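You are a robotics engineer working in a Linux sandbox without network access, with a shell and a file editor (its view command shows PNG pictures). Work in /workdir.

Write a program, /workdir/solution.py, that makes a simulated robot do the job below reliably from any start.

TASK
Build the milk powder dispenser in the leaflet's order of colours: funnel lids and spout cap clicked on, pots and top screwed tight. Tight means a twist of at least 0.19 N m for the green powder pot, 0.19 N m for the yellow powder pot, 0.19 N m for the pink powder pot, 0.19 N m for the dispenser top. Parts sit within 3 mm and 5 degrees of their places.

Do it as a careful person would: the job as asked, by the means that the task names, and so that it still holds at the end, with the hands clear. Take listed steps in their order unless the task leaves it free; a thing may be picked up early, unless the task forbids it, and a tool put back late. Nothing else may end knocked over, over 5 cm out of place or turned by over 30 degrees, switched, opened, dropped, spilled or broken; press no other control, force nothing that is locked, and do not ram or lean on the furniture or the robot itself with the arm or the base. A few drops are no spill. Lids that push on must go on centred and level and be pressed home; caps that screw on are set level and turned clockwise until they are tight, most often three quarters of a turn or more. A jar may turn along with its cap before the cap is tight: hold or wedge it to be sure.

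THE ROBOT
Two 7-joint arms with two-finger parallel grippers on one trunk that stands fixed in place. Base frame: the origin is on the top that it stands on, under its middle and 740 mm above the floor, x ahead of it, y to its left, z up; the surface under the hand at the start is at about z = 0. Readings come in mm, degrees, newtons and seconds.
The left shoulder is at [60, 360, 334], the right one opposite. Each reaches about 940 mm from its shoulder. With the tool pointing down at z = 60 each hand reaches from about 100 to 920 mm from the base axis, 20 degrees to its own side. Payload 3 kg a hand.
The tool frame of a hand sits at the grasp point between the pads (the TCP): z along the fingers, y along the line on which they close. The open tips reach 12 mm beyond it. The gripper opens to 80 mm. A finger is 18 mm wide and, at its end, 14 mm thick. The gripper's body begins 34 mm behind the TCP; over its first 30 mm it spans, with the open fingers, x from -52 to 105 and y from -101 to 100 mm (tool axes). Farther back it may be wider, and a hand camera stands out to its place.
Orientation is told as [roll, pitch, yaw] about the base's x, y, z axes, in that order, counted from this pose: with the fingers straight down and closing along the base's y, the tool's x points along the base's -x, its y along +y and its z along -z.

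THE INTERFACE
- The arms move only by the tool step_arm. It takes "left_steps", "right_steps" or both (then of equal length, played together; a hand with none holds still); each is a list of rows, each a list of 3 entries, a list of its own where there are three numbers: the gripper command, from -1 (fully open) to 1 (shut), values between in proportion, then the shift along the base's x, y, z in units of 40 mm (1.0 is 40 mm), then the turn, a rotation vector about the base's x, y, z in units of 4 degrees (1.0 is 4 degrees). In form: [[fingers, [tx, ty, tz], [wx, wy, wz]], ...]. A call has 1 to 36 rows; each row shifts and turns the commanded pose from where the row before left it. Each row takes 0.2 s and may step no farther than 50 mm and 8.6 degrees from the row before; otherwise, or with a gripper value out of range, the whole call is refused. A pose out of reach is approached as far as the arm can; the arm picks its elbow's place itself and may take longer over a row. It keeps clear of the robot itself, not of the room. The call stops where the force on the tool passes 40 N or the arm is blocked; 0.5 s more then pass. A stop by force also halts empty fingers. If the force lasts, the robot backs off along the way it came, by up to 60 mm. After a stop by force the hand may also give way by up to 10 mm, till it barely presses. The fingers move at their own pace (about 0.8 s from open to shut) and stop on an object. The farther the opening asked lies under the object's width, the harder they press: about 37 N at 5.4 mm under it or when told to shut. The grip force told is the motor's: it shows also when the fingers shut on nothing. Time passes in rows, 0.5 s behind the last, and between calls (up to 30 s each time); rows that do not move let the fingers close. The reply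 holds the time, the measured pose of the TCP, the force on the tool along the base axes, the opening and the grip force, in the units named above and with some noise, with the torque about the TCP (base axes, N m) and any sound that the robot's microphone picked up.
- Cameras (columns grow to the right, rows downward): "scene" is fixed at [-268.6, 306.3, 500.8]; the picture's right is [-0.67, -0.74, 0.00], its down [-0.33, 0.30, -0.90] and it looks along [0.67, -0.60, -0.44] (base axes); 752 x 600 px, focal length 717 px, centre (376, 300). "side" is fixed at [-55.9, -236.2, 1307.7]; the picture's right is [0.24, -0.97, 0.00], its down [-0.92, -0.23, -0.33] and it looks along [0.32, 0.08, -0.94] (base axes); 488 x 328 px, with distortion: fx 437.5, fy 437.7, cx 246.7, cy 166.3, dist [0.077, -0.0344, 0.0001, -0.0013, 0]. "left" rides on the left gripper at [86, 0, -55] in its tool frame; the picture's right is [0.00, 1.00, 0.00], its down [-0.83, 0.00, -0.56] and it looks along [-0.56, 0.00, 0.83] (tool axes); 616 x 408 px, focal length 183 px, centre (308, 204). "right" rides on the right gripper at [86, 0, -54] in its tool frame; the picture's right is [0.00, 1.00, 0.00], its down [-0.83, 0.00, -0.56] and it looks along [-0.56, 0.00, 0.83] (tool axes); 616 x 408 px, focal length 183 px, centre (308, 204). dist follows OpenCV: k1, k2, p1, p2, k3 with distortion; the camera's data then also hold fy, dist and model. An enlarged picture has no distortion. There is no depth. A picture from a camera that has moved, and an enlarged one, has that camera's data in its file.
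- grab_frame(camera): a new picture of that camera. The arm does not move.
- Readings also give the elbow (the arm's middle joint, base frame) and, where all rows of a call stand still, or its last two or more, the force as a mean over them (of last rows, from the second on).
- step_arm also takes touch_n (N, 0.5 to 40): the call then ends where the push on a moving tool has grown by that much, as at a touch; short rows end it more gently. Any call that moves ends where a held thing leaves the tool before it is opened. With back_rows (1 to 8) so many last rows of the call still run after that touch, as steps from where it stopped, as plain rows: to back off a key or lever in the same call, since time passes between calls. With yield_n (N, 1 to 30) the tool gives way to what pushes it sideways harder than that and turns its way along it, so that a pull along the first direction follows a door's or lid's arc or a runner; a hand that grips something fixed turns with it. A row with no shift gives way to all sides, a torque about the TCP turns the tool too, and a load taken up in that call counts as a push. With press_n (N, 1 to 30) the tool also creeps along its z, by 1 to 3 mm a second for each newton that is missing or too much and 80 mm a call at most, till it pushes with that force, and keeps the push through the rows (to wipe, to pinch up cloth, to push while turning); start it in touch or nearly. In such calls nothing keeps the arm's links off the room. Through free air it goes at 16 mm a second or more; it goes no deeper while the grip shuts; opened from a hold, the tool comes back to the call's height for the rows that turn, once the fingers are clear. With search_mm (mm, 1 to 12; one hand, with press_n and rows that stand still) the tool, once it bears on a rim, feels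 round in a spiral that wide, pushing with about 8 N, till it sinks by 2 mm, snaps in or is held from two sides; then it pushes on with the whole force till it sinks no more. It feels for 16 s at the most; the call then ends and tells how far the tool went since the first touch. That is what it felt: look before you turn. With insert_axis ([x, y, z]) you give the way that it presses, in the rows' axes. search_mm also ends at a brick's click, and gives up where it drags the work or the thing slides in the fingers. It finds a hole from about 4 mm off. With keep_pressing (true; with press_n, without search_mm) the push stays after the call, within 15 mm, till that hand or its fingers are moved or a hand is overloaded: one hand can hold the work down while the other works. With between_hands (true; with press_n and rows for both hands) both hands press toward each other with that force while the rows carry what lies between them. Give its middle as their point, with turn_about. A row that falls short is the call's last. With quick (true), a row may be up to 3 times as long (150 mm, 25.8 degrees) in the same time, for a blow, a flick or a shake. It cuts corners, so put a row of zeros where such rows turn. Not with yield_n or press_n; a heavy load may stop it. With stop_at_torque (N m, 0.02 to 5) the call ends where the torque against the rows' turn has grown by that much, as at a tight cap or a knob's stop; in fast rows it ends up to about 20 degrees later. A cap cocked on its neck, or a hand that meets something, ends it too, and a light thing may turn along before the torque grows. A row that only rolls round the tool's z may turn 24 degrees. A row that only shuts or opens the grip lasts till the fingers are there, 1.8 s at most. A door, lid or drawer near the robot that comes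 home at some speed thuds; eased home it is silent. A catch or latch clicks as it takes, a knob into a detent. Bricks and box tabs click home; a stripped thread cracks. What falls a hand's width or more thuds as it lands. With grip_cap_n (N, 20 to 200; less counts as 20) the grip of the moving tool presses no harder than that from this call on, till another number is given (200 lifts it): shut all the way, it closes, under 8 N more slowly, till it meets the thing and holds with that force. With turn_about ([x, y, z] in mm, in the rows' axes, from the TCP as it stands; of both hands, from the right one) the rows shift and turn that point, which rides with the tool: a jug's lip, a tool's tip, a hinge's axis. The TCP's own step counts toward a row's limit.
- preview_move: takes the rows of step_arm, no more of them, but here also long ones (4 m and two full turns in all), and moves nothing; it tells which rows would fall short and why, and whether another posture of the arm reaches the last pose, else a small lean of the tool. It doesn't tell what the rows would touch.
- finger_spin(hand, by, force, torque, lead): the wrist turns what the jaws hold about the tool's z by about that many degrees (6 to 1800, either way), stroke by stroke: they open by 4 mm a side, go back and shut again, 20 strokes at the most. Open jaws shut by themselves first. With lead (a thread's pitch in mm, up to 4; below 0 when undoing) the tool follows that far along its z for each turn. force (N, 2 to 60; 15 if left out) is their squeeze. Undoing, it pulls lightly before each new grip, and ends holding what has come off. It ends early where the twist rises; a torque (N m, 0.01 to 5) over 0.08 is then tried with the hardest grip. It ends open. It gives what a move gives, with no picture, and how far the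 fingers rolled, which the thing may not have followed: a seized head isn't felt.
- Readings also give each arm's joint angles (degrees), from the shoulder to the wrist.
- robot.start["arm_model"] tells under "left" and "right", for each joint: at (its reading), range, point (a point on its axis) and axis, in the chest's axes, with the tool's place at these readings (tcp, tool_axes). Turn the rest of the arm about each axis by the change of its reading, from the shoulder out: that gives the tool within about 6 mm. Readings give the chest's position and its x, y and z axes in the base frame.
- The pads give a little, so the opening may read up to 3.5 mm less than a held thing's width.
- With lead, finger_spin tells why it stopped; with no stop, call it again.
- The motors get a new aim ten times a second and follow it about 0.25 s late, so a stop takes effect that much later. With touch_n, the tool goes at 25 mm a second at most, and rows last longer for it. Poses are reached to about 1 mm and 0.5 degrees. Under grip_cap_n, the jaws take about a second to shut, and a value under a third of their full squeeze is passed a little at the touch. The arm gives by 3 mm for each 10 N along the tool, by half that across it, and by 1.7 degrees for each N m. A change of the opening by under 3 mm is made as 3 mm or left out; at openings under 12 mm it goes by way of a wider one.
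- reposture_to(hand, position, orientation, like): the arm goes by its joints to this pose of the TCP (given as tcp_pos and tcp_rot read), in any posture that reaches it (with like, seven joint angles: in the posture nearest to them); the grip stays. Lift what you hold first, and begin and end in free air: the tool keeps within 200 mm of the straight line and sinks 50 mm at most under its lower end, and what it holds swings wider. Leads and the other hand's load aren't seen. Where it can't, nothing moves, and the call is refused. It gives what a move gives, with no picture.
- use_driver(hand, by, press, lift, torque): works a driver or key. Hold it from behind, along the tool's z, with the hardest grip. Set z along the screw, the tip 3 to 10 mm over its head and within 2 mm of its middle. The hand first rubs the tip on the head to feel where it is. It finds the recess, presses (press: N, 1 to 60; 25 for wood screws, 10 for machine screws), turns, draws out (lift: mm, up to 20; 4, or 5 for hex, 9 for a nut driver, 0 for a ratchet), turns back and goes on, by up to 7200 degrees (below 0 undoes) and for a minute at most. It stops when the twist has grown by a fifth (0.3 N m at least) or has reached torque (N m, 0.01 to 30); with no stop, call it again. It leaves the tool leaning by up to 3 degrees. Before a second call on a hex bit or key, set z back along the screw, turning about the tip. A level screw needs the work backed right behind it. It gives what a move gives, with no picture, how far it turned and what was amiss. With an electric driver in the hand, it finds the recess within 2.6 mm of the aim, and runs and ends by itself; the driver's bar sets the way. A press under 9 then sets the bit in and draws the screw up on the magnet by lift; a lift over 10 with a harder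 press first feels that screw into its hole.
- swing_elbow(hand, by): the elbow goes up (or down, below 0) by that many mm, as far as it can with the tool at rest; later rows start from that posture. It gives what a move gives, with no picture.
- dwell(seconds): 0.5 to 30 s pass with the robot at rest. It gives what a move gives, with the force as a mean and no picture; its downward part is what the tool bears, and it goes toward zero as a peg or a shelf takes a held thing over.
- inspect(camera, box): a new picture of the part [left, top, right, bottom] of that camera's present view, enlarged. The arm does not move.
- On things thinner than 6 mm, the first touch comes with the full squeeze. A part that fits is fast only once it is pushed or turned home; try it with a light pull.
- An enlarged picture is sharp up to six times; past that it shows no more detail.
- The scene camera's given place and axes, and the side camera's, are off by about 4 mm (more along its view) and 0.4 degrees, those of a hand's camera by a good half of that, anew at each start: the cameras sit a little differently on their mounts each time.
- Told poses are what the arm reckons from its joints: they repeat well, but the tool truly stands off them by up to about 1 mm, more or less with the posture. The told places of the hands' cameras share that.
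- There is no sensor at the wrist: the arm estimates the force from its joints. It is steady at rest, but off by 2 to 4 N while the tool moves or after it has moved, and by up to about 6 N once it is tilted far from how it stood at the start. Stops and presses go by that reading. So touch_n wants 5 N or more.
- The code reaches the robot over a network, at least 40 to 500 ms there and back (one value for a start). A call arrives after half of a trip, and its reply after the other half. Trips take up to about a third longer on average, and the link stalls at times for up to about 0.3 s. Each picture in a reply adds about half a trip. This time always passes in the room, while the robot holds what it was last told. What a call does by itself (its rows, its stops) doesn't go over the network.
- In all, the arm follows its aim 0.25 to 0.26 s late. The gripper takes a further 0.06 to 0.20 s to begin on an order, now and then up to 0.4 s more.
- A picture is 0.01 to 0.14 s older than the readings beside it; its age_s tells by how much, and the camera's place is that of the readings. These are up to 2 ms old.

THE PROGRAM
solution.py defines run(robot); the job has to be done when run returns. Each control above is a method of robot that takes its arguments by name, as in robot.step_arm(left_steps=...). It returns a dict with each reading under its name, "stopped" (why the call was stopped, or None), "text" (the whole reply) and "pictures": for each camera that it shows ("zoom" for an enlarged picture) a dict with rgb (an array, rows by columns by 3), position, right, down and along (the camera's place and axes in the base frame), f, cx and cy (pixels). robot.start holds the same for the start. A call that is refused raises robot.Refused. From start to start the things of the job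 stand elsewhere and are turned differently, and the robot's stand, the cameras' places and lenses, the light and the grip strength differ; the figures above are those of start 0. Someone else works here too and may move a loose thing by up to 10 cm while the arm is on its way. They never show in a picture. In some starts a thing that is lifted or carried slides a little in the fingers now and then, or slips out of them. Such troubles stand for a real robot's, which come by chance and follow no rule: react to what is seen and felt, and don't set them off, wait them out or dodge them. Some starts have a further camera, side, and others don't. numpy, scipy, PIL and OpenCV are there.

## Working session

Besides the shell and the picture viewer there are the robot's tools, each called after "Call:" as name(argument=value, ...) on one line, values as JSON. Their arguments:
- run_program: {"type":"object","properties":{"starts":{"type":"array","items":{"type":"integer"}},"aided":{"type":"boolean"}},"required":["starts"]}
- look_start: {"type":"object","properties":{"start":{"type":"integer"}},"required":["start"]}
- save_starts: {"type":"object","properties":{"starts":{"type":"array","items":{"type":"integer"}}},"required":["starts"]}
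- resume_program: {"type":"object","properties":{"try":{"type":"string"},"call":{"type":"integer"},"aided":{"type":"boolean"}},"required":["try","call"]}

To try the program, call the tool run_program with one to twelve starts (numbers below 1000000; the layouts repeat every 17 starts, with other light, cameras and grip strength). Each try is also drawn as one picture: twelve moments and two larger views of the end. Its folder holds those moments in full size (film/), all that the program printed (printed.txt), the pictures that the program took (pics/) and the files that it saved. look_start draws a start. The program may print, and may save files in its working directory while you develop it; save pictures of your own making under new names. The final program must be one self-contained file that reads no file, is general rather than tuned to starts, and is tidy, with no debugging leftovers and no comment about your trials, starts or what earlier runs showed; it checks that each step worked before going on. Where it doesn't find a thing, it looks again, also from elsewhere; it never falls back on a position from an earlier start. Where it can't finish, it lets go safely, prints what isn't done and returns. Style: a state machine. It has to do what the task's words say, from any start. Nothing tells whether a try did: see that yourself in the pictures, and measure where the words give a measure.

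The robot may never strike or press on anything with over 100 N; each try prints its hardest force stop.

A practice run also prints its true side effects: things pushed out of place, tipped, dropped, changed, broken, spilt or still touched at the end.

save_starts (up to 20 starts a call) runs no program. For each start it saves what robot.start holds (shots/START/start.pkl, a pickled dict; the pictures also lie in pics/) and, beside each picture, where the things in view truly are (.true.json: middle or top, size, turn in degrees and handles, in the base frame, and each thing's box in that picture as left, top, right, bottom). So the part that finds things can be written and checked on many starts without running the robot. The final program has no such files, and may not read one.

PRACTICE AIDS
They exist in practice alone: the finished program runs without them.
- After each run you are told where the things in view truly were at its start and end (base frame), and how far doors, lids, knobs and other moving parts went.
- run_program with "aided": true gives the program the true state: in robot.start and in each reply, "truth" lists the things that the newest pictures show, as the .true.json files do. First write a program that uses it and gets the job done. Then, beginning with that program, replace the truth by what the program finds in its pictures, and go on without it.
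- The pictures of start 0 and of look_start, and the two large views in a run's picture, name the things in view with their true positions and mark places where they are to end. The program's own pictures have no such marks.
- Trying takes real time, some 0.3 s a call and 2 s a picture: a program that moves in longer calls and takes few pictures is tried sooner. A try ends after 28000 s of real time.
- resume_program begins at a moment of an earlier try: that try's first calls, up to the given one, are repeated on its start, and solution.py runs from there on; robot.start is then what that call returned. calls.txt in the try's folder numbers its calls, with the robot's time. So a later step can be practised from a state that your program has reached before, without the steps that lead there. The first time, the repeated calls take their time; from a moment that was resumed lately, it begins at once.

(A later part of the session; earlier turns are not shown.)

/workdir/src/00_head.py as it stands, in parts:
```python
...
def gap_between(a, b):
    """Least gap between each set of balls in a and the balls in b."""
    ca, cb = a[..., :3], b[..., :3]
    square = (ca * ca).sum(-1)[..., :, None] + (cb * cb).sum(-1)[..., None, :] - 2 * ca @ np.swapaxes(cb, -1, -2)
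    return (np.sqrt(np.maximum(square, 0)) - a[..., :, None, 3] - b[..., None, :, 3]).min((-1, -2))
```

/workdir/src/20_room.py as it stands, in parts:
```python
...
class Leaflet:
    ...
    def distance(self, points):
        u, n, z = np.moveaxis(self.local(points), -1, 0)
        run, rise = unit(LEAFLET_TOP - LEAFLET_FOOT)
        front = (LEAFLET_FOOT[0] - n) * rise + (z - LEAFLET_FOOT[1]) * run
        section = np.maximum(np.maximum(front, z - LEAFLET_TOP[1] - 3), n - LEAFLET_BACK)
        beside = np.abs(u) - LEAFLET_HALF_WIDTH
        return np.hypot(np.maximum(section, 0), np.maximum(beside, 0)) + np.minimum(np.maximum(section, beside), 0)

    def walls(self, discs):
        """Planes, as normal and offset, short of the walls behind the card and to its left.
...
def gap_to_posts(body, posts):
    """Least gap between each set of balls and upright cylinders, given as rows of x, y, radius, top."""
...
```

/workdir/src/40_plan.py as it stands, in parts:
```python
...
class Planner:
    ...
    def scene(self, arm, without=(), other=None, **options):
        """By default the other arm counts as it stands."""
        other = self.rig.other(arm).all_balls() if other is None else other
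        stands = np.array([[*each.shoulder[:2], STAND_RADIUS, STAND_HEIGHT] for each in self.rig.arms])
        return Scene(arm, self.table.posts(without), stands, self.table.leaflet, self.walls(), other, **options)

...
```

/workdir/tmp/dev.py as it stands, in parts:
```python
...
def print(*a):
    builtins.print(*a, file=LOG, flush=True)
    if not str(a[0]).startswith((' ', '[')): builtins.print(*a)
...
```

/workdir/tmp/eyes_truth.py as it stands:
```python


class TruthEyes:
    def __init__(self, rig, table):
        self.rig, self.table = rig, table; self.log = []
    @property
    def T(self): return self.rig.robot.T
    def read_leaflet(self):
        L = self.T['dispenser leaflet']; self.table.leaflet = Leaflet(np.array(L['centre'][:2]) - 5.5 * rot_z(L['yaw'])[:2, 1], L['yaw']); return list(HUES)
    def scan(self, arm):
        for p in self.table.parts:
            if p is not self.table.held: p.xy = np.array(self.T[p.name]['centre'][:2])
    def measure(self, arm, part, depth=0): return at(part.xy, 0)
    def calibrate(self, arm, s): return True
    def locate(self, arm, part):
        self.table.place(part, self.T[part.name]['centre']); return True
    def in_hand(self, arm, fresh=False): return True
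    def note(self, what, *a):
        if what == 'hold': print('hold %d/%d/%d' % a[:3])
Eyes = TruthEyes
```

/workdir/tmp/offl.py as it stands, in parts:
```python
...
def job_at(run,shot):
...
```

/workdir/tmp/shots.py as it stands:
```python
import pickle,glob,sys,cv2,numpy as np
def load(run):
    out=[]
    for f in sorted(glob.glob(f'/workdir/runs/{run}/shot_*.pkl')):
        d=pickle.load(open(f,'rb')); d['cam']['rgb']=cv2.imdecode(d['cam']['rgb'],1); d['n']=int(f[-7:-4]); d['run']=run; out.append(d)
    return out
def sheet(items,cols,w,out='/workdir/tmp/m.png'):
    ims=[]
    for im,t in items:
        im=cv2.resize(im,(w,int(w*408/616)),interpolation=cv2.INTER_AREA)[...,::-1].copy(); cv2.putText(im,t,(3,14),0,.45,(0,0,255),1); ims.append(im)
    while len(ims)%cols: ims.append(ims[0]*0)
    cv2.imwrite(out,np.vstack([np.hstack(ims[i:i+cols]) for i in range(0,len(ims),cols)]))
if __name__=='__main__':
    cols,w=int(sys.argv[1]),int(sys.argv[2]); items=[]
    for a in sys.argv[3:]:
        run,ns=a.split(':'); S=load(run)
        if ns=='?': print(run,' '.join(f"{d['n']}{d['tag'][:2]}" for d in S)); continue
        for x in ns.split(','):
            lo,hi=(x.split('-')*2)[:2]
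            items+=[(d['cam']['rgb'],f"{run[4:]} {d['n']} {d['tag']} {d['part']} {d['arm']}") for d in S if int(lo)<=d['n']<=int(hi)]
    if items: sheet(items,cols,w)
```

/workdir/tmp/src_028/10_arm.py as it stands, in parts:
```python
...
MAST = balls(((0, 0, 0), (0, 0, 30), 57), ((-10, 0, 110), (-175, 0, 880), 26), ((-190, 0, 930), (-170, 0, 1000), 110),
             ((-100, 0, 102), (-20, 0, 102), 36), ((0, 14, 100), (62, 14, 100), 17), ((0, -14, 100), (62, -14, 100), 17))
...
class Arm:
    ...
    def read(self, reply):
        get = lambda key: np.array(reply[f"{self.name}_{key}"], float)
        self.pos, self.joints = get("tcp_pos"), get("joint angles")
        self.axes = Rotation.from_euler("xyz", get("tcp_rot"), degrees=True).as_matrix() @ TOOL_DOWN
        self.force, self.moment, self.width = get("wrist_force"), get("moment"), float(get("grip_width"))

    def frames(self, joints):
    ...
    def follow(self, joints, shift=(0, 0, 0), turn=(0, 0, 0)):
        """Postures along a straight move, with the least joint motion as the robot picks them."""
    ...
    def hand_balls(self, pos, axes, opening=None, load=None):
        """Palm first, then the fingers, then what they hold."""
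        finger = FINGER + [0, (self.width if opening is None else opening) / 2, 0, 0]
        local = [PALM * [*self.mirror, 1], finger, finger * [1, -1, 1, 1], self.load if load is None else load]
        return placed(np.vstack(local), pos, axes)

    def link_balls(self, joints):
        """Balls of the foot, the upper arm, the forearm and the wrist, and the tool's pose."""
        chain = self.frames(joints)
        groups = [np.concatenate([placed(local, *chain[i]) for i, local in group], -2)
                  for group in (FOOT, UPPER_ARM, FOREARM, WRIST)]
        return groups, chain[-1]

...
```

```bash
cd /workdir; cat tmp/offl.py; cat tmp/dev.py; cat tmp/stats.py; ls runs | tail -20; cat runs/034_start63/printed.txt; tail -60 runs/034_start63/log.txt
```

```text
"""Offline job from a logged shot: job_at(run, shot)."""
import sys,glob,os,warnings,pickle,time; sys.path.insert(0,'/workdir/tmp'); warnings.simplefilter('ignore')
from mock import *; from mapview import *
src=''.join(open(f).read() for f in sorted(glob.glob('/workdir/src/*.py'))+['/workdir/tmp/eyes_truth.py']); exec(src)
np.set_printoptions(precision=1,suppress=True,linewidth=200)
def job_at(run,shot):
    d=pickle.load(open(f'/workdir/runs/{run}/shot_{shot:03d}.pkl','rb'))
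    lay=int(run.split('start')[1])%17
    m=Mock(globals(),lay,None); j=Job(m); t=j.table; by={p.name:p for p in t.parts}
    for n,xy in d['known'].items(): by[n].xy=xy
    t.leaflet=Leaflet(*d['leaflet']); j.uncalibrated=[]
    for n in d['stack']:
        p=by[n]
        if t.stack: p.foot=t.seat_of(p).foot+p.kind.seats; p.xy=t.stack[0].xy
        t.stack.append(p); j.fast.append(p)
    for a in j.rig.arms:
        a.joints=np.array(d['joints'][a.name]); a.pos,a.axes=a.tool(a.joints)
    j.arm=[a for a in j.rig.arms if a.name==d['arm']][0]
    if d['held']:
        t.grip=Grip(by[d['held'][0]],*d['held'][1:]); j.arm.load=t.grip.balls(); j.arm.width=t.held.kind.grip_width
    j.site=t.stack[0].xy
    return j,d


import pickle, time, traceback, builtins
LOG = open('log.txt', 'w')
def print(*a):
    builtins.print(*a, file=LOG, flush=True)
    if not str(a[0]).startswith((' ', '[')): builtins.print(*a)
np.set_printoptions(precision=2, suppress=True, linewidth=220)
class DevEyes(Eyes):
    """Logs against the truth (where there is one) and saves the pictures."""
    def __init__(self, rig, table):
        super().__init__(rig, table)
        self.T = {}; self.n = 0; self.calls = 0
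        self.take(rig.robot.start)
        call = rig.call
        def spy(control, **k):
            self.calls += 1
            r = call(control, **k); self.take(r); self.last = r
            extra = [l for l in r['text'].split('\n') if 'heard' in l or 'reach' in l or 'left the' in l or 'slid' in l or 'slip' in l]
            if extra and control != 'inspect': print('   call', self.calls, control, [e[:200] for e in extra])
            return r
        rig.call = spy
    def take(self, r):
        for t in r.get('truth', []):
            o = self.T.get(t['name'])
            if o and not self.table.held and t['name'] not in [p.name for p in self.table.stack] and norm(np.subtract(t['centre'], o['centre'])) > 3: print('   TRUTH MOVED', t['name'], o['centre'], t['centre'], t['tilt'])
            self.T[t['name']] = t
    def view(self, arm, point=None, size=50.0, loaded=True):
        v = super().view(arm, point, size, loaded); self.arm = arm
        c = self.last['pictures']['zoom' if point is not None else arm.name]
        d = dict(c); d['rgb'] = cv2.imencode('.png', c['rgb'])[1]; self.n += 1; g = self.table.grip
        pickle.dump(dict(tag=traceback.extract_stack(limit=2)[0].name, arm=arm.name, cam=d, eye=v.eye, blockers=v.blockers, part=None, point=point, truth=dict(self.T), pos=arm.pos, axes=arm.axes, joints={a.name: a.joints for a in self.rig.arms},
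                         stack=[p.name for p in self.table.stack], held=g and (g.part.name, g.foot, g.up), known={p.name: p.xy for p in self.table.parts}, leaflet=self.table.leaflet and (self.table.leaflet.middle, self.table.leaflet.yaw), call=self.calls), open(f'shot_{self.n:03d}.pkl', 'wb'))
        return v
    def err(self, part, xy):
        t = self.T.get(part.name)
        return 'no truth' if t is None or xy is None else xy[:2] - t['centre'][:2]
    def scan(self, arm):
        before = {p: p.xy for p in self.table.parts}; n = self.n + 1
        super().scan(arm)
        print(f'  scan #{n} {arm.name}', *[f'{p.name[:3]}{p.kind.name[-3:]} {"LOST" if p.xy is None else np.round(self.err(p, p.xy)) if self.T else p.xy.round()}' for p in self.table.parts if p.xy is not before[p]])
    def note(self, what, *a):
        if what == 'candidate': print(f'    cand #{self.n}', a[0].name, a[1].round(), '%.2f %.2f %.2f' % a[2:])
        elif what == 'measure': print(f'  measure #{self.n}', a[0].name, self.arm.name, 'err', self.err(a[0], a[1]), 'z %.1f q %.2f' % (a[1][2], a[2]), 'tilt', self.T.get(a[0].name, {}).get('tilt'))
        elif what == 'in_hand':
            g = self.table.grip; t = self.T.get(a[0].name); arm = self.arm
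            true = t and (np.array(t['centre']) - arm.pos - arm.axes @ (g.foot + g.up * a[0].kind.height / 2)) @ (arm.axes @ TOOL_DOWN if abs(g.lean) < 9 else arm.axes)
            print(f'  in_hand #{self.n}', a[0].name, a[1] - (0 if a[3] else self.bias), 'q %.2f' % a[2], 'fresh' if a[3] else '', 'true', true, t and t['tilt'], 'w', arm.width)
        elif what == 'twist': print('      twist %.2f' % a[0])
        elif what in ('pressed', 'twisted') and self.T:
            self.rig.call('grab_frame', camera='scene'); part = a[0]
            seat = self.table.seat_of(part); x, b, c = self.T[part.name], self.T[seat.name], self.T[self.table.stack[0].name]
            print(' ', what, part.name, *a[1:], 'true z', x['foot_top_z'][0] - b['foot_top_z'][0], 'rel', (x['yaw'] - b['yaw']) % 360, 'base', c['centre'], c['tilt'])
        else: print(' ', what, *[x.name if isinstance(x, Part) else round(x, 2) if isinstance(x, float) else x for x in a])
Eyes = DevEyes
def run(robot):
    job = Job(robot); go = job.go
    def spy(ways):
        arm = go(ways); print(f'[{job.eyes.calls}] {traceback.extract_stack(limit=2)[0].name} {job.part.name if len(job.fast) < 10 else "-"} {arm.name} score {job.way.score:.0f} lean {lean_of(job.way.axes):.0f} spot {job.spot}'); return arm
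    job.go = spy
    job.run()
import re,glob,sys,numpy as np
np.set_printoptions(precision=2,suppress=True,linewidth=200)
num=lambda s:[float(x) for x in re.findall(r'-?\d+\.?\d*',s)]
M={};H={};L={};S={};P={};TW=[];C=[]
for f in sorted(sum((glob.glob(f'/workdir/runs/{r}_*/log.txt') for r in sys.argv[1:]),[])):
    cal=0; tw=[]; ns=0
    for l in open(f):
        k=[x for x in('pot','lid','cap','top') if re.search(r'\b'+x+r'\b',l)]; k=k[0] if k else ''
        if l.startswith('  calibrate'): cal+=1
        elif l.startswith('  measure') and cal>=2 and 'no truth' not in l: M.setdefault(k,[]).append(num(l.split('err')[1])[:4])
        elif l.startswith('  in_hand') and 'true None' not in l: H.setdefault(k+('F' if 'fresh' in l else ''),[]).append(num(l[l.index('['):])[:9])
        elif l.startswith('  landed'): L.setdefault(k,[]).append(num(l)[0]); ns=0
        elif l.startswith('  pressed'): P.setdefault(k,[]).append(num(l)[0])
        elif l.startswith('  stroke'): S.setdefault(ns,[]).append(num(l)[0]); ns+=1
        elif l.startswith('      twist'): tw.append(num(l)[0])
        elif l.startswith('  twisted'): TW.append(tw); tw=[]
pc=lambda r:np.percentile(r,[0,5,50,95,100],axis=0).T
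for k,r in M.items(): print('measure',k,len(r),'x y z q',*pc(r))
for k,r in H.items(): print('in_hand',k,len(r),'x z tilt q',*pc(np.array(r)[:,[0,2,3,4]]))
for n,D in(('landed',L),('pressed',P),('stroke',S)):
    for k,r in D.items(): print(n,k,len(r),pc(r))
print('twist final',pc([t[-1] for t in TW if t]),'steps',pc([len(t) for t in TW]))
028_start64
028_start65
028_start66
029_start57
030_start57
031_start57
032_start0
033_start0
034_start46
034_start49
034_start52
034_start53
034_start55
034_start57
034_start58
034_start59
034_start63
034_start64
034_start66
034_start67
put_down: the left hand was stopped: stopped in row 5 (left hand): the arm was blocked; the commanded pose is now the measured one
put_down: the left hand was stopped: stopped in row 5 (left hand): the arm was blocked (forearm on something outside); the commanded pose is now the measured one
recover: the left hand was stopped: stopped in row 4 (left hand): the arm was blocked (forearm on something outside); the commanded pose is now the measured one
recover: the left hand was stopped: stopped in row 2 (left hand): the arm was blocked (forearm on something outside); the commanded pose is now the measured one
recover: the left hand was stopped: stopped in row 2 (left hand): the arm was blocked; the commanded pose is now the measured one
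recover: the left hand was stopped: stopped in row 2 (left hand): the arm was blocked; the commanded pose is now the measured one
recover: the left hand was stopped: stopped in row 2 (left hand): the arm was blocked (forearm on something outside); the commanded pose is now the measured one
recover: the left hand was stopped: stopped in row 2 (left hand): the arm was blocked (forearm on something outside); the commanded pose is now the measured one
recover: the left hand was stopped: stopped in row 4 (left hand): the arm was blocked; the commanded pose is now the measured one
put_down: the left hand was stopped: stopped in row 5 (left hand): the arm was blocked (forearm on something outside); the commanded pose is now the measured one
recover: the left hand was stopped: stopped in row 4 (left hand): the arm was blocked (forearm on something outside); the commanded pose is now the measured one
give_up: the left hand was stopped: stopped in row 4 (left hand): the arm was blocked (forearm on something outside); the commanded pose is now the measured one
Not done: spout cap, dispenser top
  measure #86 pink powder pot left err [ 0.64 -0.12] z 0.7 q 0.65 tilt 0
[379] go_empty pink funnel lid right score 20 lean -0 spot None
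    cand #88 spout cap [  46. -229.] 0.21 0.64 1.00
    cand #88 dispenser top [  46. -229.] 0.14 0.00 1.00
    cand #89 spout cap [  78. -840.] 0.00 0.13 1.00
    cand #89 dispenser top [  78. -840.] 0.10 0.01 1.00
    cand #90 spout cap [ 45. -87.] 0.13 0.19 1.00
    cand #90 dispenser top [ 45. -87.] 0.10 -0.01 1.00
    cand #91 dispenser top [ 444. -174.] 0.09 -0.24 1.00
    cand #91 spout cap [ 444. -174.] 0.07 0.01 1.00
  scan #87 right pinlid [0. 0.] spocap LOST
[386] search pink funnel lid right score 19 lean -0 spot None
  scan #92 right
[390] search pink funnel lid left score 17 lean -0 spot None
  scan #93 left
[392] search pink funnel lid left score 21 lean -0 spot None
    cand #95 spout cap [102. 598.] 0.06 -0.16 1.00
    cand #95 dispenser top [102. 598.] 0.04 0.01 1.00
    cand #96 spout cap [  66. -237.] 0.77 0.75 1.00
    cand #96 dispenser top [  66. -237.] 0.04 -0.21 1.00
  scan #94 left spocap [-2. -5.]
[397] go_empty pink funnel lid right score 20 lean -0 spot None
    cand #98 dispenser top [ 426. -159.] 0.00 0.03 1.00
    cand #98 spout cap [ 426. -159.] 0.19 0.24 1.00
  scan #97 right pinlid [-1.  0.]
  measure #99 pink funnel lid right err [-0.06  0.34] z 0.2 q 0.67 tilt 0
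  in_hand #100 pink funnel lid [-0.15 -0.03 -0.27  0.4 ] q 0.65 fresh true [-0.02 -0.34 -0.  ] 0 w 18.8
[411] carry pink funnel lid right score 19 lean -0 spot None
  in_hand #101 pink funnel lid [ 0.16  0.09  0.07 -0.25] q 0.60  true [-0.12  0.75  0.1 ] 0 w 18.8
  measure #102 pink powder pot right err [ 0.04 -0.09] z -0.0 q 0.62 tilt 0
  landed pink funnel lid 47.9
   call 419 step_arm ['heard: snap']
  pressed pink funnel lid 45.59958550268445 ['heard: snap'] true z 47.0 rel 27.0 base [380.0, -39.0, 26.0] 0
  measure #103 pink funnel lid right err [ 0.38 -0.58] z 0.5 q 0.66 tilt 0
[430] go_empty spout cap left score -5 lean 30 spot [240. -40.]
  scan #104 left spocap [0. 0.]
  measure #105 spout cap left err [-0.69  0.61] z 0.3 q 0.76 tilt 0
  in_hand #106 spout cap [-0.09 -0.49  0.41 -1.55] q 0.65 fresh true [-0.35 -0.32  0.2 ] 0 w 26.3
[442] put_down spout cap left score -1 lean 30 spot [240. -40.]
  in_hand #107 spout cap [ 1.92  0.09 -1.59  6.59] q 0.56  true [-0.77 -0.21 -0.36] 0 w 26.3
put_down: the left hand was stopped: stopped in row 5 (left hand): the arm was blocked; the commanded pose is now the measured one
[447] put_down spout cap left score 2 lean 30 spot [240. -40.]
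  in_hand #108 spout cap [-0.24  0.07 -0.43  2.02] q 0.54  true [ 0.46 -0.22 -1.4 ] 0 w 26.3
put_down: the left hand was stopped: stopped in row 5 (left hand): the arm was blocked (forearm on something outside); the commanded pose is now the measured one
recover: the left hand was stopped: stopped in row 4 (left hand): the arm was blocked (forearm on something outside); the commanded pose is now the measured one
recover: the left hand was stopped: stopped in row 2 (left hand): the arm was blocked (forearm on something outside); the commanded pose is now the measured one
recover: the left hand was stopped: stopped in row 2 (left hand): the arm was blocked; the commanded pose is now the measured one
recover: the left hand was stopped: stopped in row 2 (left hand): the arm was blocked; the commanded pose is now the measured one
recover: the left hand was stopped: stopped in row 2 (left hand): the arm was blocked (forearm on something outside); the commanded pose is now the measured one
recover: the left hand was stopped: stopped in row 2 (left hand): the arm was blocked (forearm on something outside); the commanded pose is now the measured one
recover: the left hand was stopped: stopped in row 4 (left hand): the arm was blocked; the commanded pose is now the measured one
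[458] put_down spout cap left score 2 lean 30 spot [240. -40.]
  in_hand #109 spout cap [ 0.04  0.25 -0.39  2.02] q 0.53  true [ 0.83 -0.2  -1.96] 0 w 26.3
put_down: the left hand was stopped: stopped in row 5 (left hand): the arm was blocked (forearm on something outside); the commanded pose is now the measured one
recover: the left hand was stopped: stopped in row 4 (left hand): the arm was blocked (forearm on something outside); the commanded pose is now the measured one
give_up: the left hand was stopped: stopped in row 4 (left hand): the arm was blocked (forearm on something outside); the commanded pose is now the measured one
[464] put_down spout cap left score -2 lean 30 spot [220.   0.]
  in_hand #110 spout cap [ 0.4   0.13 -0.56  1.81] q 0.54  true [ 0.03 -0.59 -2.19] 0 w 26.3
   TRUTH MOVED spout cap [221.0, 0.0, 16.0] [221.0, 2.0, 6.0] 0
Not done: spout cap, dispenser top
```

```bash
cd /workdir; cat > tmp/t_63.py <<'EOF'
exec(open('/workdir/tmp/offl.py').read())
j,d=job_at('034_start63',107)
arm=j.arm; t=j.table
print('leaflet',t.leaflet, 'walls', j.plan.walls())
print([ (n,v.get('centre'),v.get('yaw')) for n,v in d['truth'].items()])
sc=j.plan.scene(arm)
def parts(joints):
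    (foot, upper, fore, wrist), tool = arm.link_balls(joints)
    out={}
    for n,b in (('upper',upper),('fore',fore),('wrist',wrist),('hand',arm.hand_balls(*tool))):
        card=(t.leaflet.distance(b[:,:3])-b[:,3]).min()
        posts=gap_to_posts(b,sc.posts); stands=gap_to_posts(b,sc.stands); walls=((sc.walls[:,2]-b[:,:2]@sc.walls[:,:2].T).min(-1)-b[:,3]).min()
        out[n]=[round(float(x)) for x in (card,posts,stands,walls,gap_between(b,MAST),gap_between(b,sc.other),(b[:,2]-b[:,3]).min())]
    return out
print(arm.joints,arm.pos,parts(arm.joints))
import re
for l in open('/workdir/runs/034_start63/calls.txt').read().split('\n')[436:470]: print(l[:260])
for s in (108,109,110):
    dd=pickle.load(open(f'/workdir/runs/034_start63/shot_{s:03d}.pkl','rb')); print(s,dd['joints']['left'],dd['pos'],parts(np.array(dd['joints']['left'])))
EOF
python3 tmp/t_63.py
```

```text
leaflet Leaflet(middle=array([512.6, 113.4]), yaw=np.float64(-47.35)) walls [[  0.9   0.5 670.1]
 [  0.7   0.7 571.9]
 [  0.5   0.8 542.4]
 [ -0.5   0.9 462.2]
 [ -0.7   0.7 399.1]
 [ -0.8   0.5 322.8]]
[('blue powder pot', [380.0, -39.0, 26.0], -99.0), ('blue funnel lid', [380.0, -39.0, 58.0], 107.0), ('green powder pot', [380.0, -39.0, 80.0], -1.0), ('green funnel lid', [380.0, -39.0, 112.0], 166.0), ('yellow powder pot', [380.0, -39.0, 134.0], -61.0), ('yellow funnel lid', [380.0, -39.0, 166.0], -161.0), ('pink powder pot', [380.0, -39.0, 188.0], 124.0), ('pink funnel lid', [380.0, -39.0, 220.0], 152.0), ('spout cap', [240.0, -5.0, 67.0], -153.0), ('dispenser top', [392.0, -156.0, 14.0], 103.0), ('dispenser leaflet', [516.0, 114.0, 133.0], -47.0)]
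[ -11.    33.8   54.3  143.7 -145.8    3.9   89.4] [240.   -4.4  79.3] {'upper': [263, 378, 124, 49, 232, 436, 274], 'fore': [75, 180, 197, 0, 304, 383, 214], 'wrist': [61, 79, 182, 164, 141, 319, 143], 'hand': [120, 29, 188, 272, 62, 287, 59]}
437 670.6 s step_arm
438 673.2 s step_arm
439 674.0 s reposture_to
440 675.2 s reposture_to
441 675.3 s inspect
442 678.0 s step_arm
443 680.0 s step_arm
444 681.3 s step_arm
445 682.3 s reposture_to
446 682.4 s inspect
447 685.0 s step_arm
448 686.3 s step_arm
449 687.2 s step_arm
450 688.1 s step_arm
451 689.0 s step_arm
452 690.0 s step_arm
453 691.8 s step_arm
454 693.9 s step_arm
455 695.0 s step_arm
456 696.1 s reposture_to
457 696.2 s inspect
458 699.1 s step_arm
459 701.2 s step_arm
460 703.4 s step_arm
461 706.0 s step_arm
462 707.2 s reposture_to
463 707.3 s inspect
464 709.1 s step_arm
465 711.0 s step_arm
466 712.2 s step_arm
467 713.6 s step_arm
468 716.2 s reposture_to
469 717.6 s reposture_to
470 719.2 s reposture_to
108 [ -15.4   33.4   61.2  149.3 -139.2   15.5   97.9] [231.   -6.5  79.5] {'upper': [269, 376, 124, 44, 236, 448, 274], 'fore': [100, 197, 169, -4, 282, 392, 221], 'wrist': [88, 101, 149, 186, 119, 305, 143], 'hand': [132, 54, 173, 287, 46, 262, 59]}
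109 [ -15.3   33.3   61.3  149.4 -139.4   15.7   98.2] [231.1  -6.1  79.2] {'upper': [269, 376, 124, 44, 236, 448, 274], 'fore': [101, 197, 169, -3, 282, 391, 222], 'wrist': [89, 101, 149, 187, 118, 305, 143], 'hand': [132, 54, 173, 287, 45, 261, 59]}
110 [   2.6   30.9   32.5  140.3 -131.5  -18.6   44.3] [237.7  30.1  79.6] {'upper': [259, 388, 124, 76, 225, 405, 274], 'fore': [44, 205, 188, 23, 323, 384, 201], 'wrist': [20, 91, 174, 126, 174, 354, 144], 'hand': [75, 26, 153, 250, 100, 324, 59]}
```

```bash
cd /workdir; ls runs/034_start63/film runs/034_start63/pics | head -40; cat >> tmp/t_63.py <<'EOF'
for s in (107,108,110):
    dd=pickle.load(open(f'/workdir/runs/034_start63/shot_{s:03d}.pkl','rb')); q=np.array(dd['joints']['left'])
    (foot, upper, fore, wrist), tool = arm.link_balls(q)
    print(s,'elbow',arm.frames(q)[4][0], 'fore walls', (sc.walls[:,2]-fore[:,:2]@sc.walls[:,:2].T-fore[:,3:]).min(0))
    for sh in ([0,0,-48],[0,0,60]):
        path=arm.follow(q,np.array(sh,float)); print('   ',sh,path[-1],parts(path[-1]))
EOF
python3 tmp/t_63.py | tail -9; cat tmp/t_wall2.py | head -40
```

```text
runs/034_start63/film:
00_0s.png
01_34s.png
02_85s.png
03_123s.png
04_173s.png
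05_229s.png
06_312s.png
07_415s.png
08_519s.png
09_578s.png
10_647s.png
11_722s.png

runs/034_start63/pics:
000_left.json
000_left.png
000_right.json
000_right.png
000_scene.json
000_scene.png
000_side.json
000_side.png
006_right.json
006_right.png
007_left.json
007_left.png
008_zoom.json
008_zoom.png
010_right.json
010_right.png
011_zoom.json
011_zoom.png
012_zoom.json
012_zoom.png
013_zoom.json
013_zoom.png
014_zoom.json
014_zoom.png
015_zoom.json
107 elbow [284.6 335.4 569.7] fore walls [157.4  29.8  -0.1 227.9 280.4 323.2]
    [0, 0, -48] [  -8.1   43.6   49.3  141.5 -150.4   10.3   87.8] {'upper': [215, 380, 124, 28, 231, 434, 274], 'fore': [47, 179, 181, -19, 289, 395, 164], 'wrist': [36, 75, 170, 164, 125, 336, 95], 'hand': [96, 29, 188, 272, 58, 273, 11]}
    [0, 0, 60] [ -17.1   20.9   62.6  144.6 -140.9   -6.3   92.3] {'upper': [275, 375, 124, 84, 237, 451, 274], 'fore': [110, 195, 229, 33, 331, 369, 276], 'wrist': [91, 101, 212, 163, 173, 303, 203], 'hand': [150, 29, 188, 272, 86, 274, 119]}
108 elbow [278.9 345.3 575.8] fore walls [157.6  27.9  -4.1 219.3 272.  315.5]
    [0, 0, -48] [ -11.    43.8   54.3  147.  -145.7   22.6   97.6] {'upper': [220, 378, 124, 22, 232, 443, 274], 'fore': [72, 192, 151, -23, 266, 401, 172], 'wrist': [64, 94, 137, 186, 101, 322, 95], 'hand': [107, 54, 173, 287, 39, 247, 11]}
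    [0, 0, 60] [ -24.9   17.9   73.2  150.1 -132.1    2.6  100.2] {'upper': [267, 372, 124, 89, 244, 464, 274], 'fore': [138, 216, 205, 41, 311, 375, 284], 'wrist': [119, 119, 183, 186, 155, 288, 203], 'hand': [162, 54, 173, 287, 75, 249, 119]}
110 elbow [279.7 305.6 569.3] fore walls [175.3  51.2  23.5 244.6 292.2 329.5]
    [0, 0, -48] [  -0.4   41.4   33.4  138.1 -132.8  -11.5   39.7] {'upper': [212, 380, 124, 45, 226, 414, 274], 'fore': [19, 210, 168, -6, 309, 408, 153], 'wrist': [-1, 91, 159, 128, 161, 371, 96], 'hand': [51, 26, 151, 250, 100, 319, 11]}
    [0, 0, 60] [   6.8   18.8   30.4  140.9 -132.6  -28.1   52.3] {'upper': [302, 392, 124, 113, 224, 413, 274], 'fore': [75, 208, 226, 59, 349, 366, 260], 'wrist': [47, 95, 210, 122, 203, 339, 204], 'hand': [105, 26, 164, 250, 124, 313, 119]}
from vis import *
ims=[]
for i in (1,3,5,6,7,8,9,11,13,14,16,4):
    st=pickle.load(open(f'/workdir/shots/{i}/start.pkl','rb'))
    L=truth_of(i)['dispenser leaflet']; lf=Leaflet(np.array(L['centre'][:2]),L['yaw'])
    c=st['pictures']['scene']; v=View(c,np.array(c['position']),NO_LOAD)
    u,n=np.meshgrid(np.arange(-1000,-200,2.),np.arange(350,-550,-2.)); P=np.dstack([u,n,0*u])@rot_z(lf.yaw).T+at(lf.middle,0)
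    im=v.sample(np.asarray(c['rgb'],np.float32),P); im=np.clip(im*130/np.median(im),0,255).astype(np.uint8)*v.frames(P)[...,None].astype(np.uint8); im=np.ascontiguousarray(im)
    s=lf.local(np.array([60,360,0.])); cv2.circle(im,(int((s[0]+1000)/2),int((350-s[1])/2)),4,(255,0,0),-1)
    for k in range(-1000,-200,100): cv2.line(im,((k+1000)//2,0),((k+1000)//2,450),(0,255,0) if k==-800 else (255,255,0),1) if k in(-900,-800,-700) else 0
    cv2.putText(im,str(i),(300,25),0,.8,(255,255,0),2); ims.append(im)
cv2.imwrite('m.png',np.vstack([np.hstack(ims[k:k+4]) for k in range(0,12,4)])[...,::-1])
```

```bash
cd /workdir; grep -H "in_hand.*spout cap" runs/02[3-9]_*/log.txt runs/03*/log.txt | sed 's/runs\///; s/\/log.txt: *in_hand//; s/spout cap//' | cut -c1-150; cat runs/034_start53/printed.txt; grep -n -B8 -A14 "not in the fingers" runs/034_start53/log.txt | cut -c1-200
```

```text
027_start0 #39  [-0.39 -0.97  0.32  0.83] q 0.49  true [ 0.33 -0.19 -0.27] 0 w 26.0
028_start46 #93  [ 2.08  0.48 -1.55  6.78] q 0.46 fresh true [ 0.14  0.98 -0.08] 0 w 26.1
028_start48 #94  [-0.72  0.15  0.77  0.22] q 0.69 fresh true [-0.31  0.4   0.  ] 0 w 25.5
028_start48 #95  [-0.46 -0.12  0.24  1.13] q 0.54  true [-0.35  1.06  0.7 ] 0 w 25.5
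028_start50 #91  [-1.32 -0.48  1.37  0.17] q 0.76 fresh true [-0.96 -1.92  0.  ] 0 w 26.2
028_start50 #92  [ 0.3   0.11 -0.18 -0.47] q 0.48  true [-0.03 -0.78 -0.4 ] 0 w 26.2
028_start54 #89  [-0.97 -0.37  0.55  0.39] q 0.67 fresh true [-1.4  -0.52 -0.01] 0 w 26.0
028_start54 #90  [ 0.24  0.32 -0.5  -0.04] q 0.49  true [-1.11  0.76  0.6 ] 0 w 26.0
028_start56 #95  [-0.36 -0.51  0.46  0.43] q 0.57 fresh true [ 0.74 -0.38  0.  ] 0 w 26.2
028_start56 #96  [-0.64 -0.35  0.32  0.34] q 0.53  true [-0.18 -0.07 -0.1 ] 0 w 26.2
028_start61 #114  [-0.18 -0.07  1.27  0.46] q 0.68 fresh true [-0.14  0.47  1.  ] 0 w 25.9
028_start61 #115  [ 0.41  0.01 -0.27 -0.27] q 0.51  true [0.34 0.02 1.3 ] 0 w 25.9
028_start62 #89  [-1.22 -0.44  1.4   0.38] q 0.70 fresh true [-1.13 -0.8   0.  ] 0 w 25.8
028_start62 #90  [ 0.36  0.2  -0.74 -0.24] q 0.51  true [-0.84 -0.36  0.7 ] 0 w 25.8
028_start63 #107  [ 2.84 -0.71 -2.02  4.83] q 0.48 fresh true [-0.05 -1.29  0.03] 0 w 26.3
028_start64 #119  [-0.2  -0.1   0.19  0.01] q 0.78 fresh true [-0.6  -0.09 -0.  ] 0 w 25.5
028_start64 #120  [-1.35  0.03 -4.62 -0.04] q 0.37  true [-1.69 -0.33 -4.4 ] 0 w 24.8
028_start65 #93  [-0.71 -0.2   0.73  0.74] q 0.71 fresh true [ 0.06 -0.14 -0.  ] 0 w 25.6
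028_start65 #94  [ 0.53 -0.07 -0.2  -0.43] q 0.61  true [ 0.34 -0.47 -0.1 ] 0 w 25.6
028_start66 #87  [-0.77 -0.08  0.92  0.66] q 0.68 fresh true [-0.65  0.05 -0.  ] 0 w 25.9
028_start66 #88  [ 0.49  0.1  -0.57  0.05] q 0.74  true [-0.6   0.31 -0.1 ] 0 w 25.9
034_start46 #90  [ 1.39 -0.14 -1.78  7.3 ] q 0.47 fresh true [-0.31 -0.04  0.18] 0 w 26.1
034_start46 #91  [-0.7   0.1   1.61 -8.52] q 0.60  true [ 0.34 -0.04 -0.08] 0 w 26.1
034_start46 #94  [ 0.1  -0.44 -0.3  -2.71] q 0.58 fresh true [ 0.26 -0.24 -0.  ] 0 w 25.7
034_start46 #95  [-0.96  0.03  0.72  2.64] q 0.56  true [-0.61 -0.48 -0.5 ] 1 w 25.7
034_start49 #93  [ 0.01 -0.39 -0.01 -2.14] q 0.64 fresh true [ 0.02 -0.62  0.  ] 0 w 25.6
034_start49 #94  [-0.58 -0.24 -2.65  2.44] q 0.62  true [ 0.19 -0.14 -3.4 ] 0 w 25.1
034_start52 #87  [ 0.1  -0.07 -0.26 -0.71] q 0.69 fresh true [-0.23  0.56 -0.22] 0 w 25.3
034_start52 #88  [ 0.24  0.03 -1.93  1.11] q 0.58  true [-0.05  0.05 -0.33] 1 w 25.3
034_start52 #95  [-0.09  0.08  0.3  -0.14] q 0.62 fresh true [-0.83  0.41  0.  ] 0 w 25.8
034_start52 #101  [-0.02  0.03 -0.08  0.82] q 0.65 fresh true [ 1.37  0.22 -0.36] 0 w 25.8
034_start52 #107  [-0.52  0.43  0.61  0.07] q 0.62 fresh true [-1.16  0.76  0.  ] 0 w 26.2
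034_start52 #108  [ 0.3  -0.12 -0.5  -0.45] q 0.56  true [-0.64  0.39  0.9 ] 0 w 26.2
034_start53 #100  [-0.8  -0.55  1.32 -0.16] q 0.72 fresh true [-1.22  0.03  0.  ] 0 w 25.6
034_start53 #101  [-0.6   0.03  0.31  0.75] q 0.49  true [-0.97 -0.43  0.4 ] 0 w 25.6
034_start55 #84  [-0.16 -0.22  0.86  0.48] q 0.67 fresh true [ 0.22 -0.43  0.  ] 0 w 26.1
034_start55 #85  [ 0.4   0.09 -0.57  0.02] q 0.55  true [-0.02  0.2  -0.1 ] 0 w 26.1
034_start57 #85  [-0.88 -0.47  0.3   0.12] q 0.66 fresh true [-0.37  0.13  0.  ] 0 w 25.8
034_start57 #86  [-0.12  0.2   0.19  0.63] q 0.55  true [-0.68  0.12  0.5 ] 0 w 25.8
034_start58 #89  [-0.7  -0.4   1.4   0.34] q 0.66 fresh true [-0.33 -0.87  0.  ] 0 w 26.1
034_start58 #90  [-0.01 -0.13  0.02 -0.31] q 0.60  true [-1.56 -0.43  0.1 ] 0 w 26.1
034_start59 #93  [-0.3  -0.95  0.85  0.63] q 0.64 fresh true [ 0.09 -0.48  0.  ] 0 w 25.9
034_start59 #94  [ 2.31  0.76 -1.31 -0.91] q 0.36  true [ 0.05 -1.47  0.6 ] 0 w 25.9
034_start63 #106  [-0.09 -0.49  0.41 -1.55] q 0.65 fresh true [-0.35 -0.32  0.2 ] 0 w 26.3
034_start63 #107  [ 1.92  0.09 -1.59  6.59] q 0.56  true [-0.77 -0.21 -0.36] 0 w 26.3
034_start63 #108  [-0.24  0.07 -0.43  2.02] q 0.54  true [ 0.46 -0.22 -1.4 ] 0 w 26.3
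034_start63 #109  [ 0.04  0.25 -0.39  2.02] q 0.53  true [ 0.83 -0.2  -1.96] 0 w 26.3
034_start63 #110  [ 0.4   0.13 -0.56  1.81] q 0.54  true [ 0.03 -0.59 -2.19] 0 w 26.3
034_start64 #85  [-0.78 -0.01  0.07  0.22] q 0.79 fresh true [-0.45  0.93 -0.01] 0 w 25.5
034_start64 #86  [ 1.22  0.06 -1.21  1.45] q 0.44  true [ 1.43  0.28 -1.8 ] 1 w 25.5
034_start66 #87  [-0.48 -0.4   0.78  0.55] q 0.58 fresh true [-0.15 -0.15  0.  ] 0 w 25.9
034_start66 #88  [ 0.42 -0.01 -0.26  0.01] q 0.52  true [0.11 0.38 0.3 ] 0 w 25.9
034_start67 #85  [-0.36  0.6   1.38  0.14] q 0.58 fresh true [-0.63  0.59 -0.01] 0 w 26.0
034_start67 #86  [7.74 0.76 6.08 7.59] q 0.34  true [-0.13  0.98  0.5 ] 0 w 26.0
034_start67 #88  [ -6.97  -0.05  -6.93 -14.56] q 0.38  true [-7.99  0.39 -5.5 ] 8 w 25.8
carry: the right hand was stopped: stopped in row 8 (right hand): the held thing left the tool; the commanded pose is now the measured one
set_on: the pink funnel lid is not in the fingers as it was
The dispenser is built.
160-  measure #82 pink powder pot right err [-0.95 -0.6 ] z 0.0 q 0.62 tilt 0
161-[371] go_empty pink funnel lid right score 22 lean -0 spot None
162-  scan #83 right pinlid [-1. -1.]
163-  measure #84 pink funnel lid right err [-0.84 -0.6 ] z 0.1 q 0.66 tilt 0
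164-  in_hand #85 pink funnel lid [ 0.17  0.2  -0.11  0.31] q 0.64 fresh true [0.85 0.3  0.  ] 0 w 19.0
165-   call 379 step_arm ['heard: thud', 'stopped in row 8 (right hand): the held thing left the tool; the commanded pose is now the measured one']
166-carry: the right hand was stopped: stopped in row 8 (right hand): the held thing left the tool; the commanded pose is now the measured one
167-[382] carry pink funnel lid right score 19 lean -0 spot None
168:set_on: the pink funnel lid is not in the fingers as it was
169-[384] search pink funnel lid right score 21 lean -0 spot None
170-    cand #87 pink funnel lid [ 543. -231.] 0.81 -0.23 -1.00
171-  scan #86 right pinlid [-1. -0.]
172-[388] go_empty pink funnel lid right score 17 lean -0 spot None
173-  scan #88 right
174-  lies pink funnel lid [ 0. -0. -1.] 0.78 [-0.77 -0.35] 180
175-[400] turn_over pink funnel lid right score 7 lean -90 spot None
176-[411] put_down pink funnel lid left score 7 lean 0 spot [360. -60.]
177-  in_hand #90 pink funnel lid [-0.26 -0.11  0.54 -1.21] q 0.55  true [-0.43  0.86  0.3 ] 4 w 18.4
178-[417] go_empty pink funnel lid left score 18 lean -0 spot None
179-  scan #91 left
180-  lies pink funnel lid [0. 0. 1.] 0.69 [-0.84 -0.86] 0
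181-  measure #93 pink funnel lid left err [-1.01 -0.46] z 0.8 q 0.70 tilt 0
182-  in_hand #94 pink funnel lid [-0.41 -0.13  0.77  0.41] q 0.61 fresh true [-0.66  0.24 -0.  ] 0 w 18.4
```

```bash
cd /workdir; cat tmp/t_ov.py; cat tmp/t_caps.py | head -40; cat tmp/vis.py | head -30
```

```text
exec(open('/workdir/tmp/offl.py').read())
from shots import sheet
def view_of(d):
    c=dict(d['cam']); c['rgb']=cv2.imdecode(c['rgb'],1); return View(c,d['eye'],d['blockers']),c['rgb']
def draw(im,v,kind,foot,axes,col):
    pts,_,_=outline([(kind.profile,0.0)],(v.eye-foot)@axes); P=foot+pts@axes.T; s=v.sees(P)
    for p,k in zip(v.pixels(P),s):
        if k: cv2.circle(im,(int(p[0]*2+.5),int(p[1]*2+.5)),1,col,-1)
items=[]
for a in sys.argv[1:]:
    run,n=a.split(':'); d=pickle.load(open(f'/workdir/runs/{run}/shot_{int(n):03d}.pkl','rb'))
    v,im=view_of(d); im=cv2.resize(im,None,fx=2,fy=2); name,gf,gu=d['held']
    kind=[k for k in (POT,LID,CAP,TOP) if k.name in name][0]
    foot,up=d['pos']+d['axes']@gf,d['axes']@gu; axes=np.c_[np.cross(d['axes'][:,1],up),d['axes'][:,1],up]
    fit=fit_outline(v,[(kind.profile,0.0)],foot,axes,(7,1.3,9,12),trust=0.02)
    draw(im,v,kind,foot,axes,(255,0,0)); draw(im,v,kind,fit.foot,np.c_[np.cross(axes[:,1],fit.up),axes[:,1],fit.up],(0,0,255))
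    print(a,(fit.foot-foot)@axes,fit.quality, im.shape)
    items.append((im[100:640,210:1026],a))
sheet(items,2,800)
import sys,pickle,glob,cv2; sys.path.insert(0,'tmp')
from kin import *
from mont import mont
LINKS=[(0,(0,0,-300),(0,0,-200),75),(0,(-90,0,-290),(-30,0,-250),65),(1,(0,0,-190),(0,0,-100),60),(1,(0,-70,0),(0,0,0),60),(1,(0,-50,-40),(0,0,-120),58),
(2,(0,0,0),(0,0,70),60),(2,(0,-40,50),(0,-120,0),58),(2,(0,-120,0),(0,-200,0),58),(3,(0,0,-120),(0,0,-70),58),(3,(0,0,-70),(82,50,0),56),(3,(82,0,0),(82,58,0),56),
(4,(0,0,0),(0,0,58),56),(4,(0,0,50),(-82,70,0),56),(4,(-82,70,0),(-82,125,0),56),(5,(0,0,-260),(0,0,-210),56),(5,(0,20,-200),(0,75,-130),40),(5,(0,80,-130),(0,88,0),36),(5,(0,0,0),(0,85,0),50),
(6,(0,0,-5),(88,0,0),48),(6,(88,40,0),(88,-50,0),46),(8,(0,0,-160),(0,0,-135),46)]
def pr(c,P):
    d=P-c['position']; z=d@c['along']; x=np.array([d@c['right'],d@c['down']])/z
    if 'dist' in c: r2=x@x; x=x*(1+c['dist'][0]*r2+c['dist'][1]*r2*r2)
    return x*c['f']+[c['cx'],c['cy']],z
MAST=[((0,0,10),(0,0,70),50),((-70,0,110),(55,0,110),35),((0,0,110),(-200,0,900),22)]
ims=[]
for i,cam in ((3,'scene'),(11,'scene'),(12,'scene'),(5,'side'),(9,'side'),(13,'side')):
    s=pickle.load(open(f'shots/{i}/start.pkl','rb')); c=s['pictures'][cam]; k=1 if cam=='scene' else 1.54
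    im=cv2.resize(c['rgb'][:,:,::-1],None,fx=k,fy=k)
    caps=[(np.array(a,float),np.array(b,float),r) for a,b,r in MAST]
    for h in SH:
        R,p=fk(h,s[h+'_joint angles'])
        caps+=[(p[f]+R[f]@a,p[f]+R[f]@b,r) for f,a,b,r in LINKS]
    for a,b,r in caps:
        m=np.zeros(im.shape[:2],np.uint8)
        for t in np.linspace(0,1,30):
            u,z=pr(c,a+t*(b-a))
            if z>100 and np.abs(u).max()<2000: cv2.circle(m,tuple(int(x*k) for x in u),int(k*r*c['f']/z),255,-1)
        cv2.drawContours(im,cv2.findContours(m,0,1)[0],-1,(0,0,255),1)
    ims.append(im)
mont(ims,'tmp/m.png',3,640)
import sys,pickle,time,warnings,json; sys.path.insert(0,'/workdir/tmp'); warnings.simplefilter('ignore')
from shots import *
for f in ('00_head','10_arm','15_parts','20_room','30_rig','40_plan','45_view','50_eyes'): exec(open(f'/workdir/src/{f}.py').read())
np.set_printoptions(precision=1,suppress=True,linewidth=200)
def kind(name): return [k for k in (POT,LID,CAP,TOP) if name.endswith(k.name)][0]
ST=pickle.load(open('/workdir/shots/0/start.pkl','rb')); ARMS={h:Arm(h,ST) for h in('left','right')}
def view_of(d,shift=np.zeros(3)):
    if 'blockers' in d: return View(d['cam'],d['eye'],d['blockers'])
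    B=[MAST]
    for h,a in ARMS.items():
        a.width=d['width'][h]; B.append(a.all_balls(d['joints'][h]))
    return View(d['cam'],d['pos']+d['axes']@([85.7,0,-54.4]+shift),np.vstack(B))
def truth_of(i):
    T={}
    for f in glob.glob(f'/workdir/shots/{i}/pics/*.true.json'):
        for t in json.load(open(f))['things']: T[t['name']]=t
    return T
def draw(d,v,pieces,foot,up):
    z=up; x=unit(np.cross([0,1.,0.1],z)); R=np.c_[x,np.cross(z,x),z]
    P,T,rim=outline(pieces,(v.eye-foot)@R); W=foot+P@R.T; im=cv2.resize(np.clip(d['cam']['rgb']*1.5,0,255).astype(np.uint8),None,fx=2,fy=2)
    for p,s,r in zip(v.pixels(W),v.sees(W),rim):
        cv2.circle(im,tuple(((p+.5)*2-.5).round().astype(int).tolist()),2 if s else 1,((255,0,0) if r else (255,255,0)) if s else (0,0,0),-1)
    return im
```

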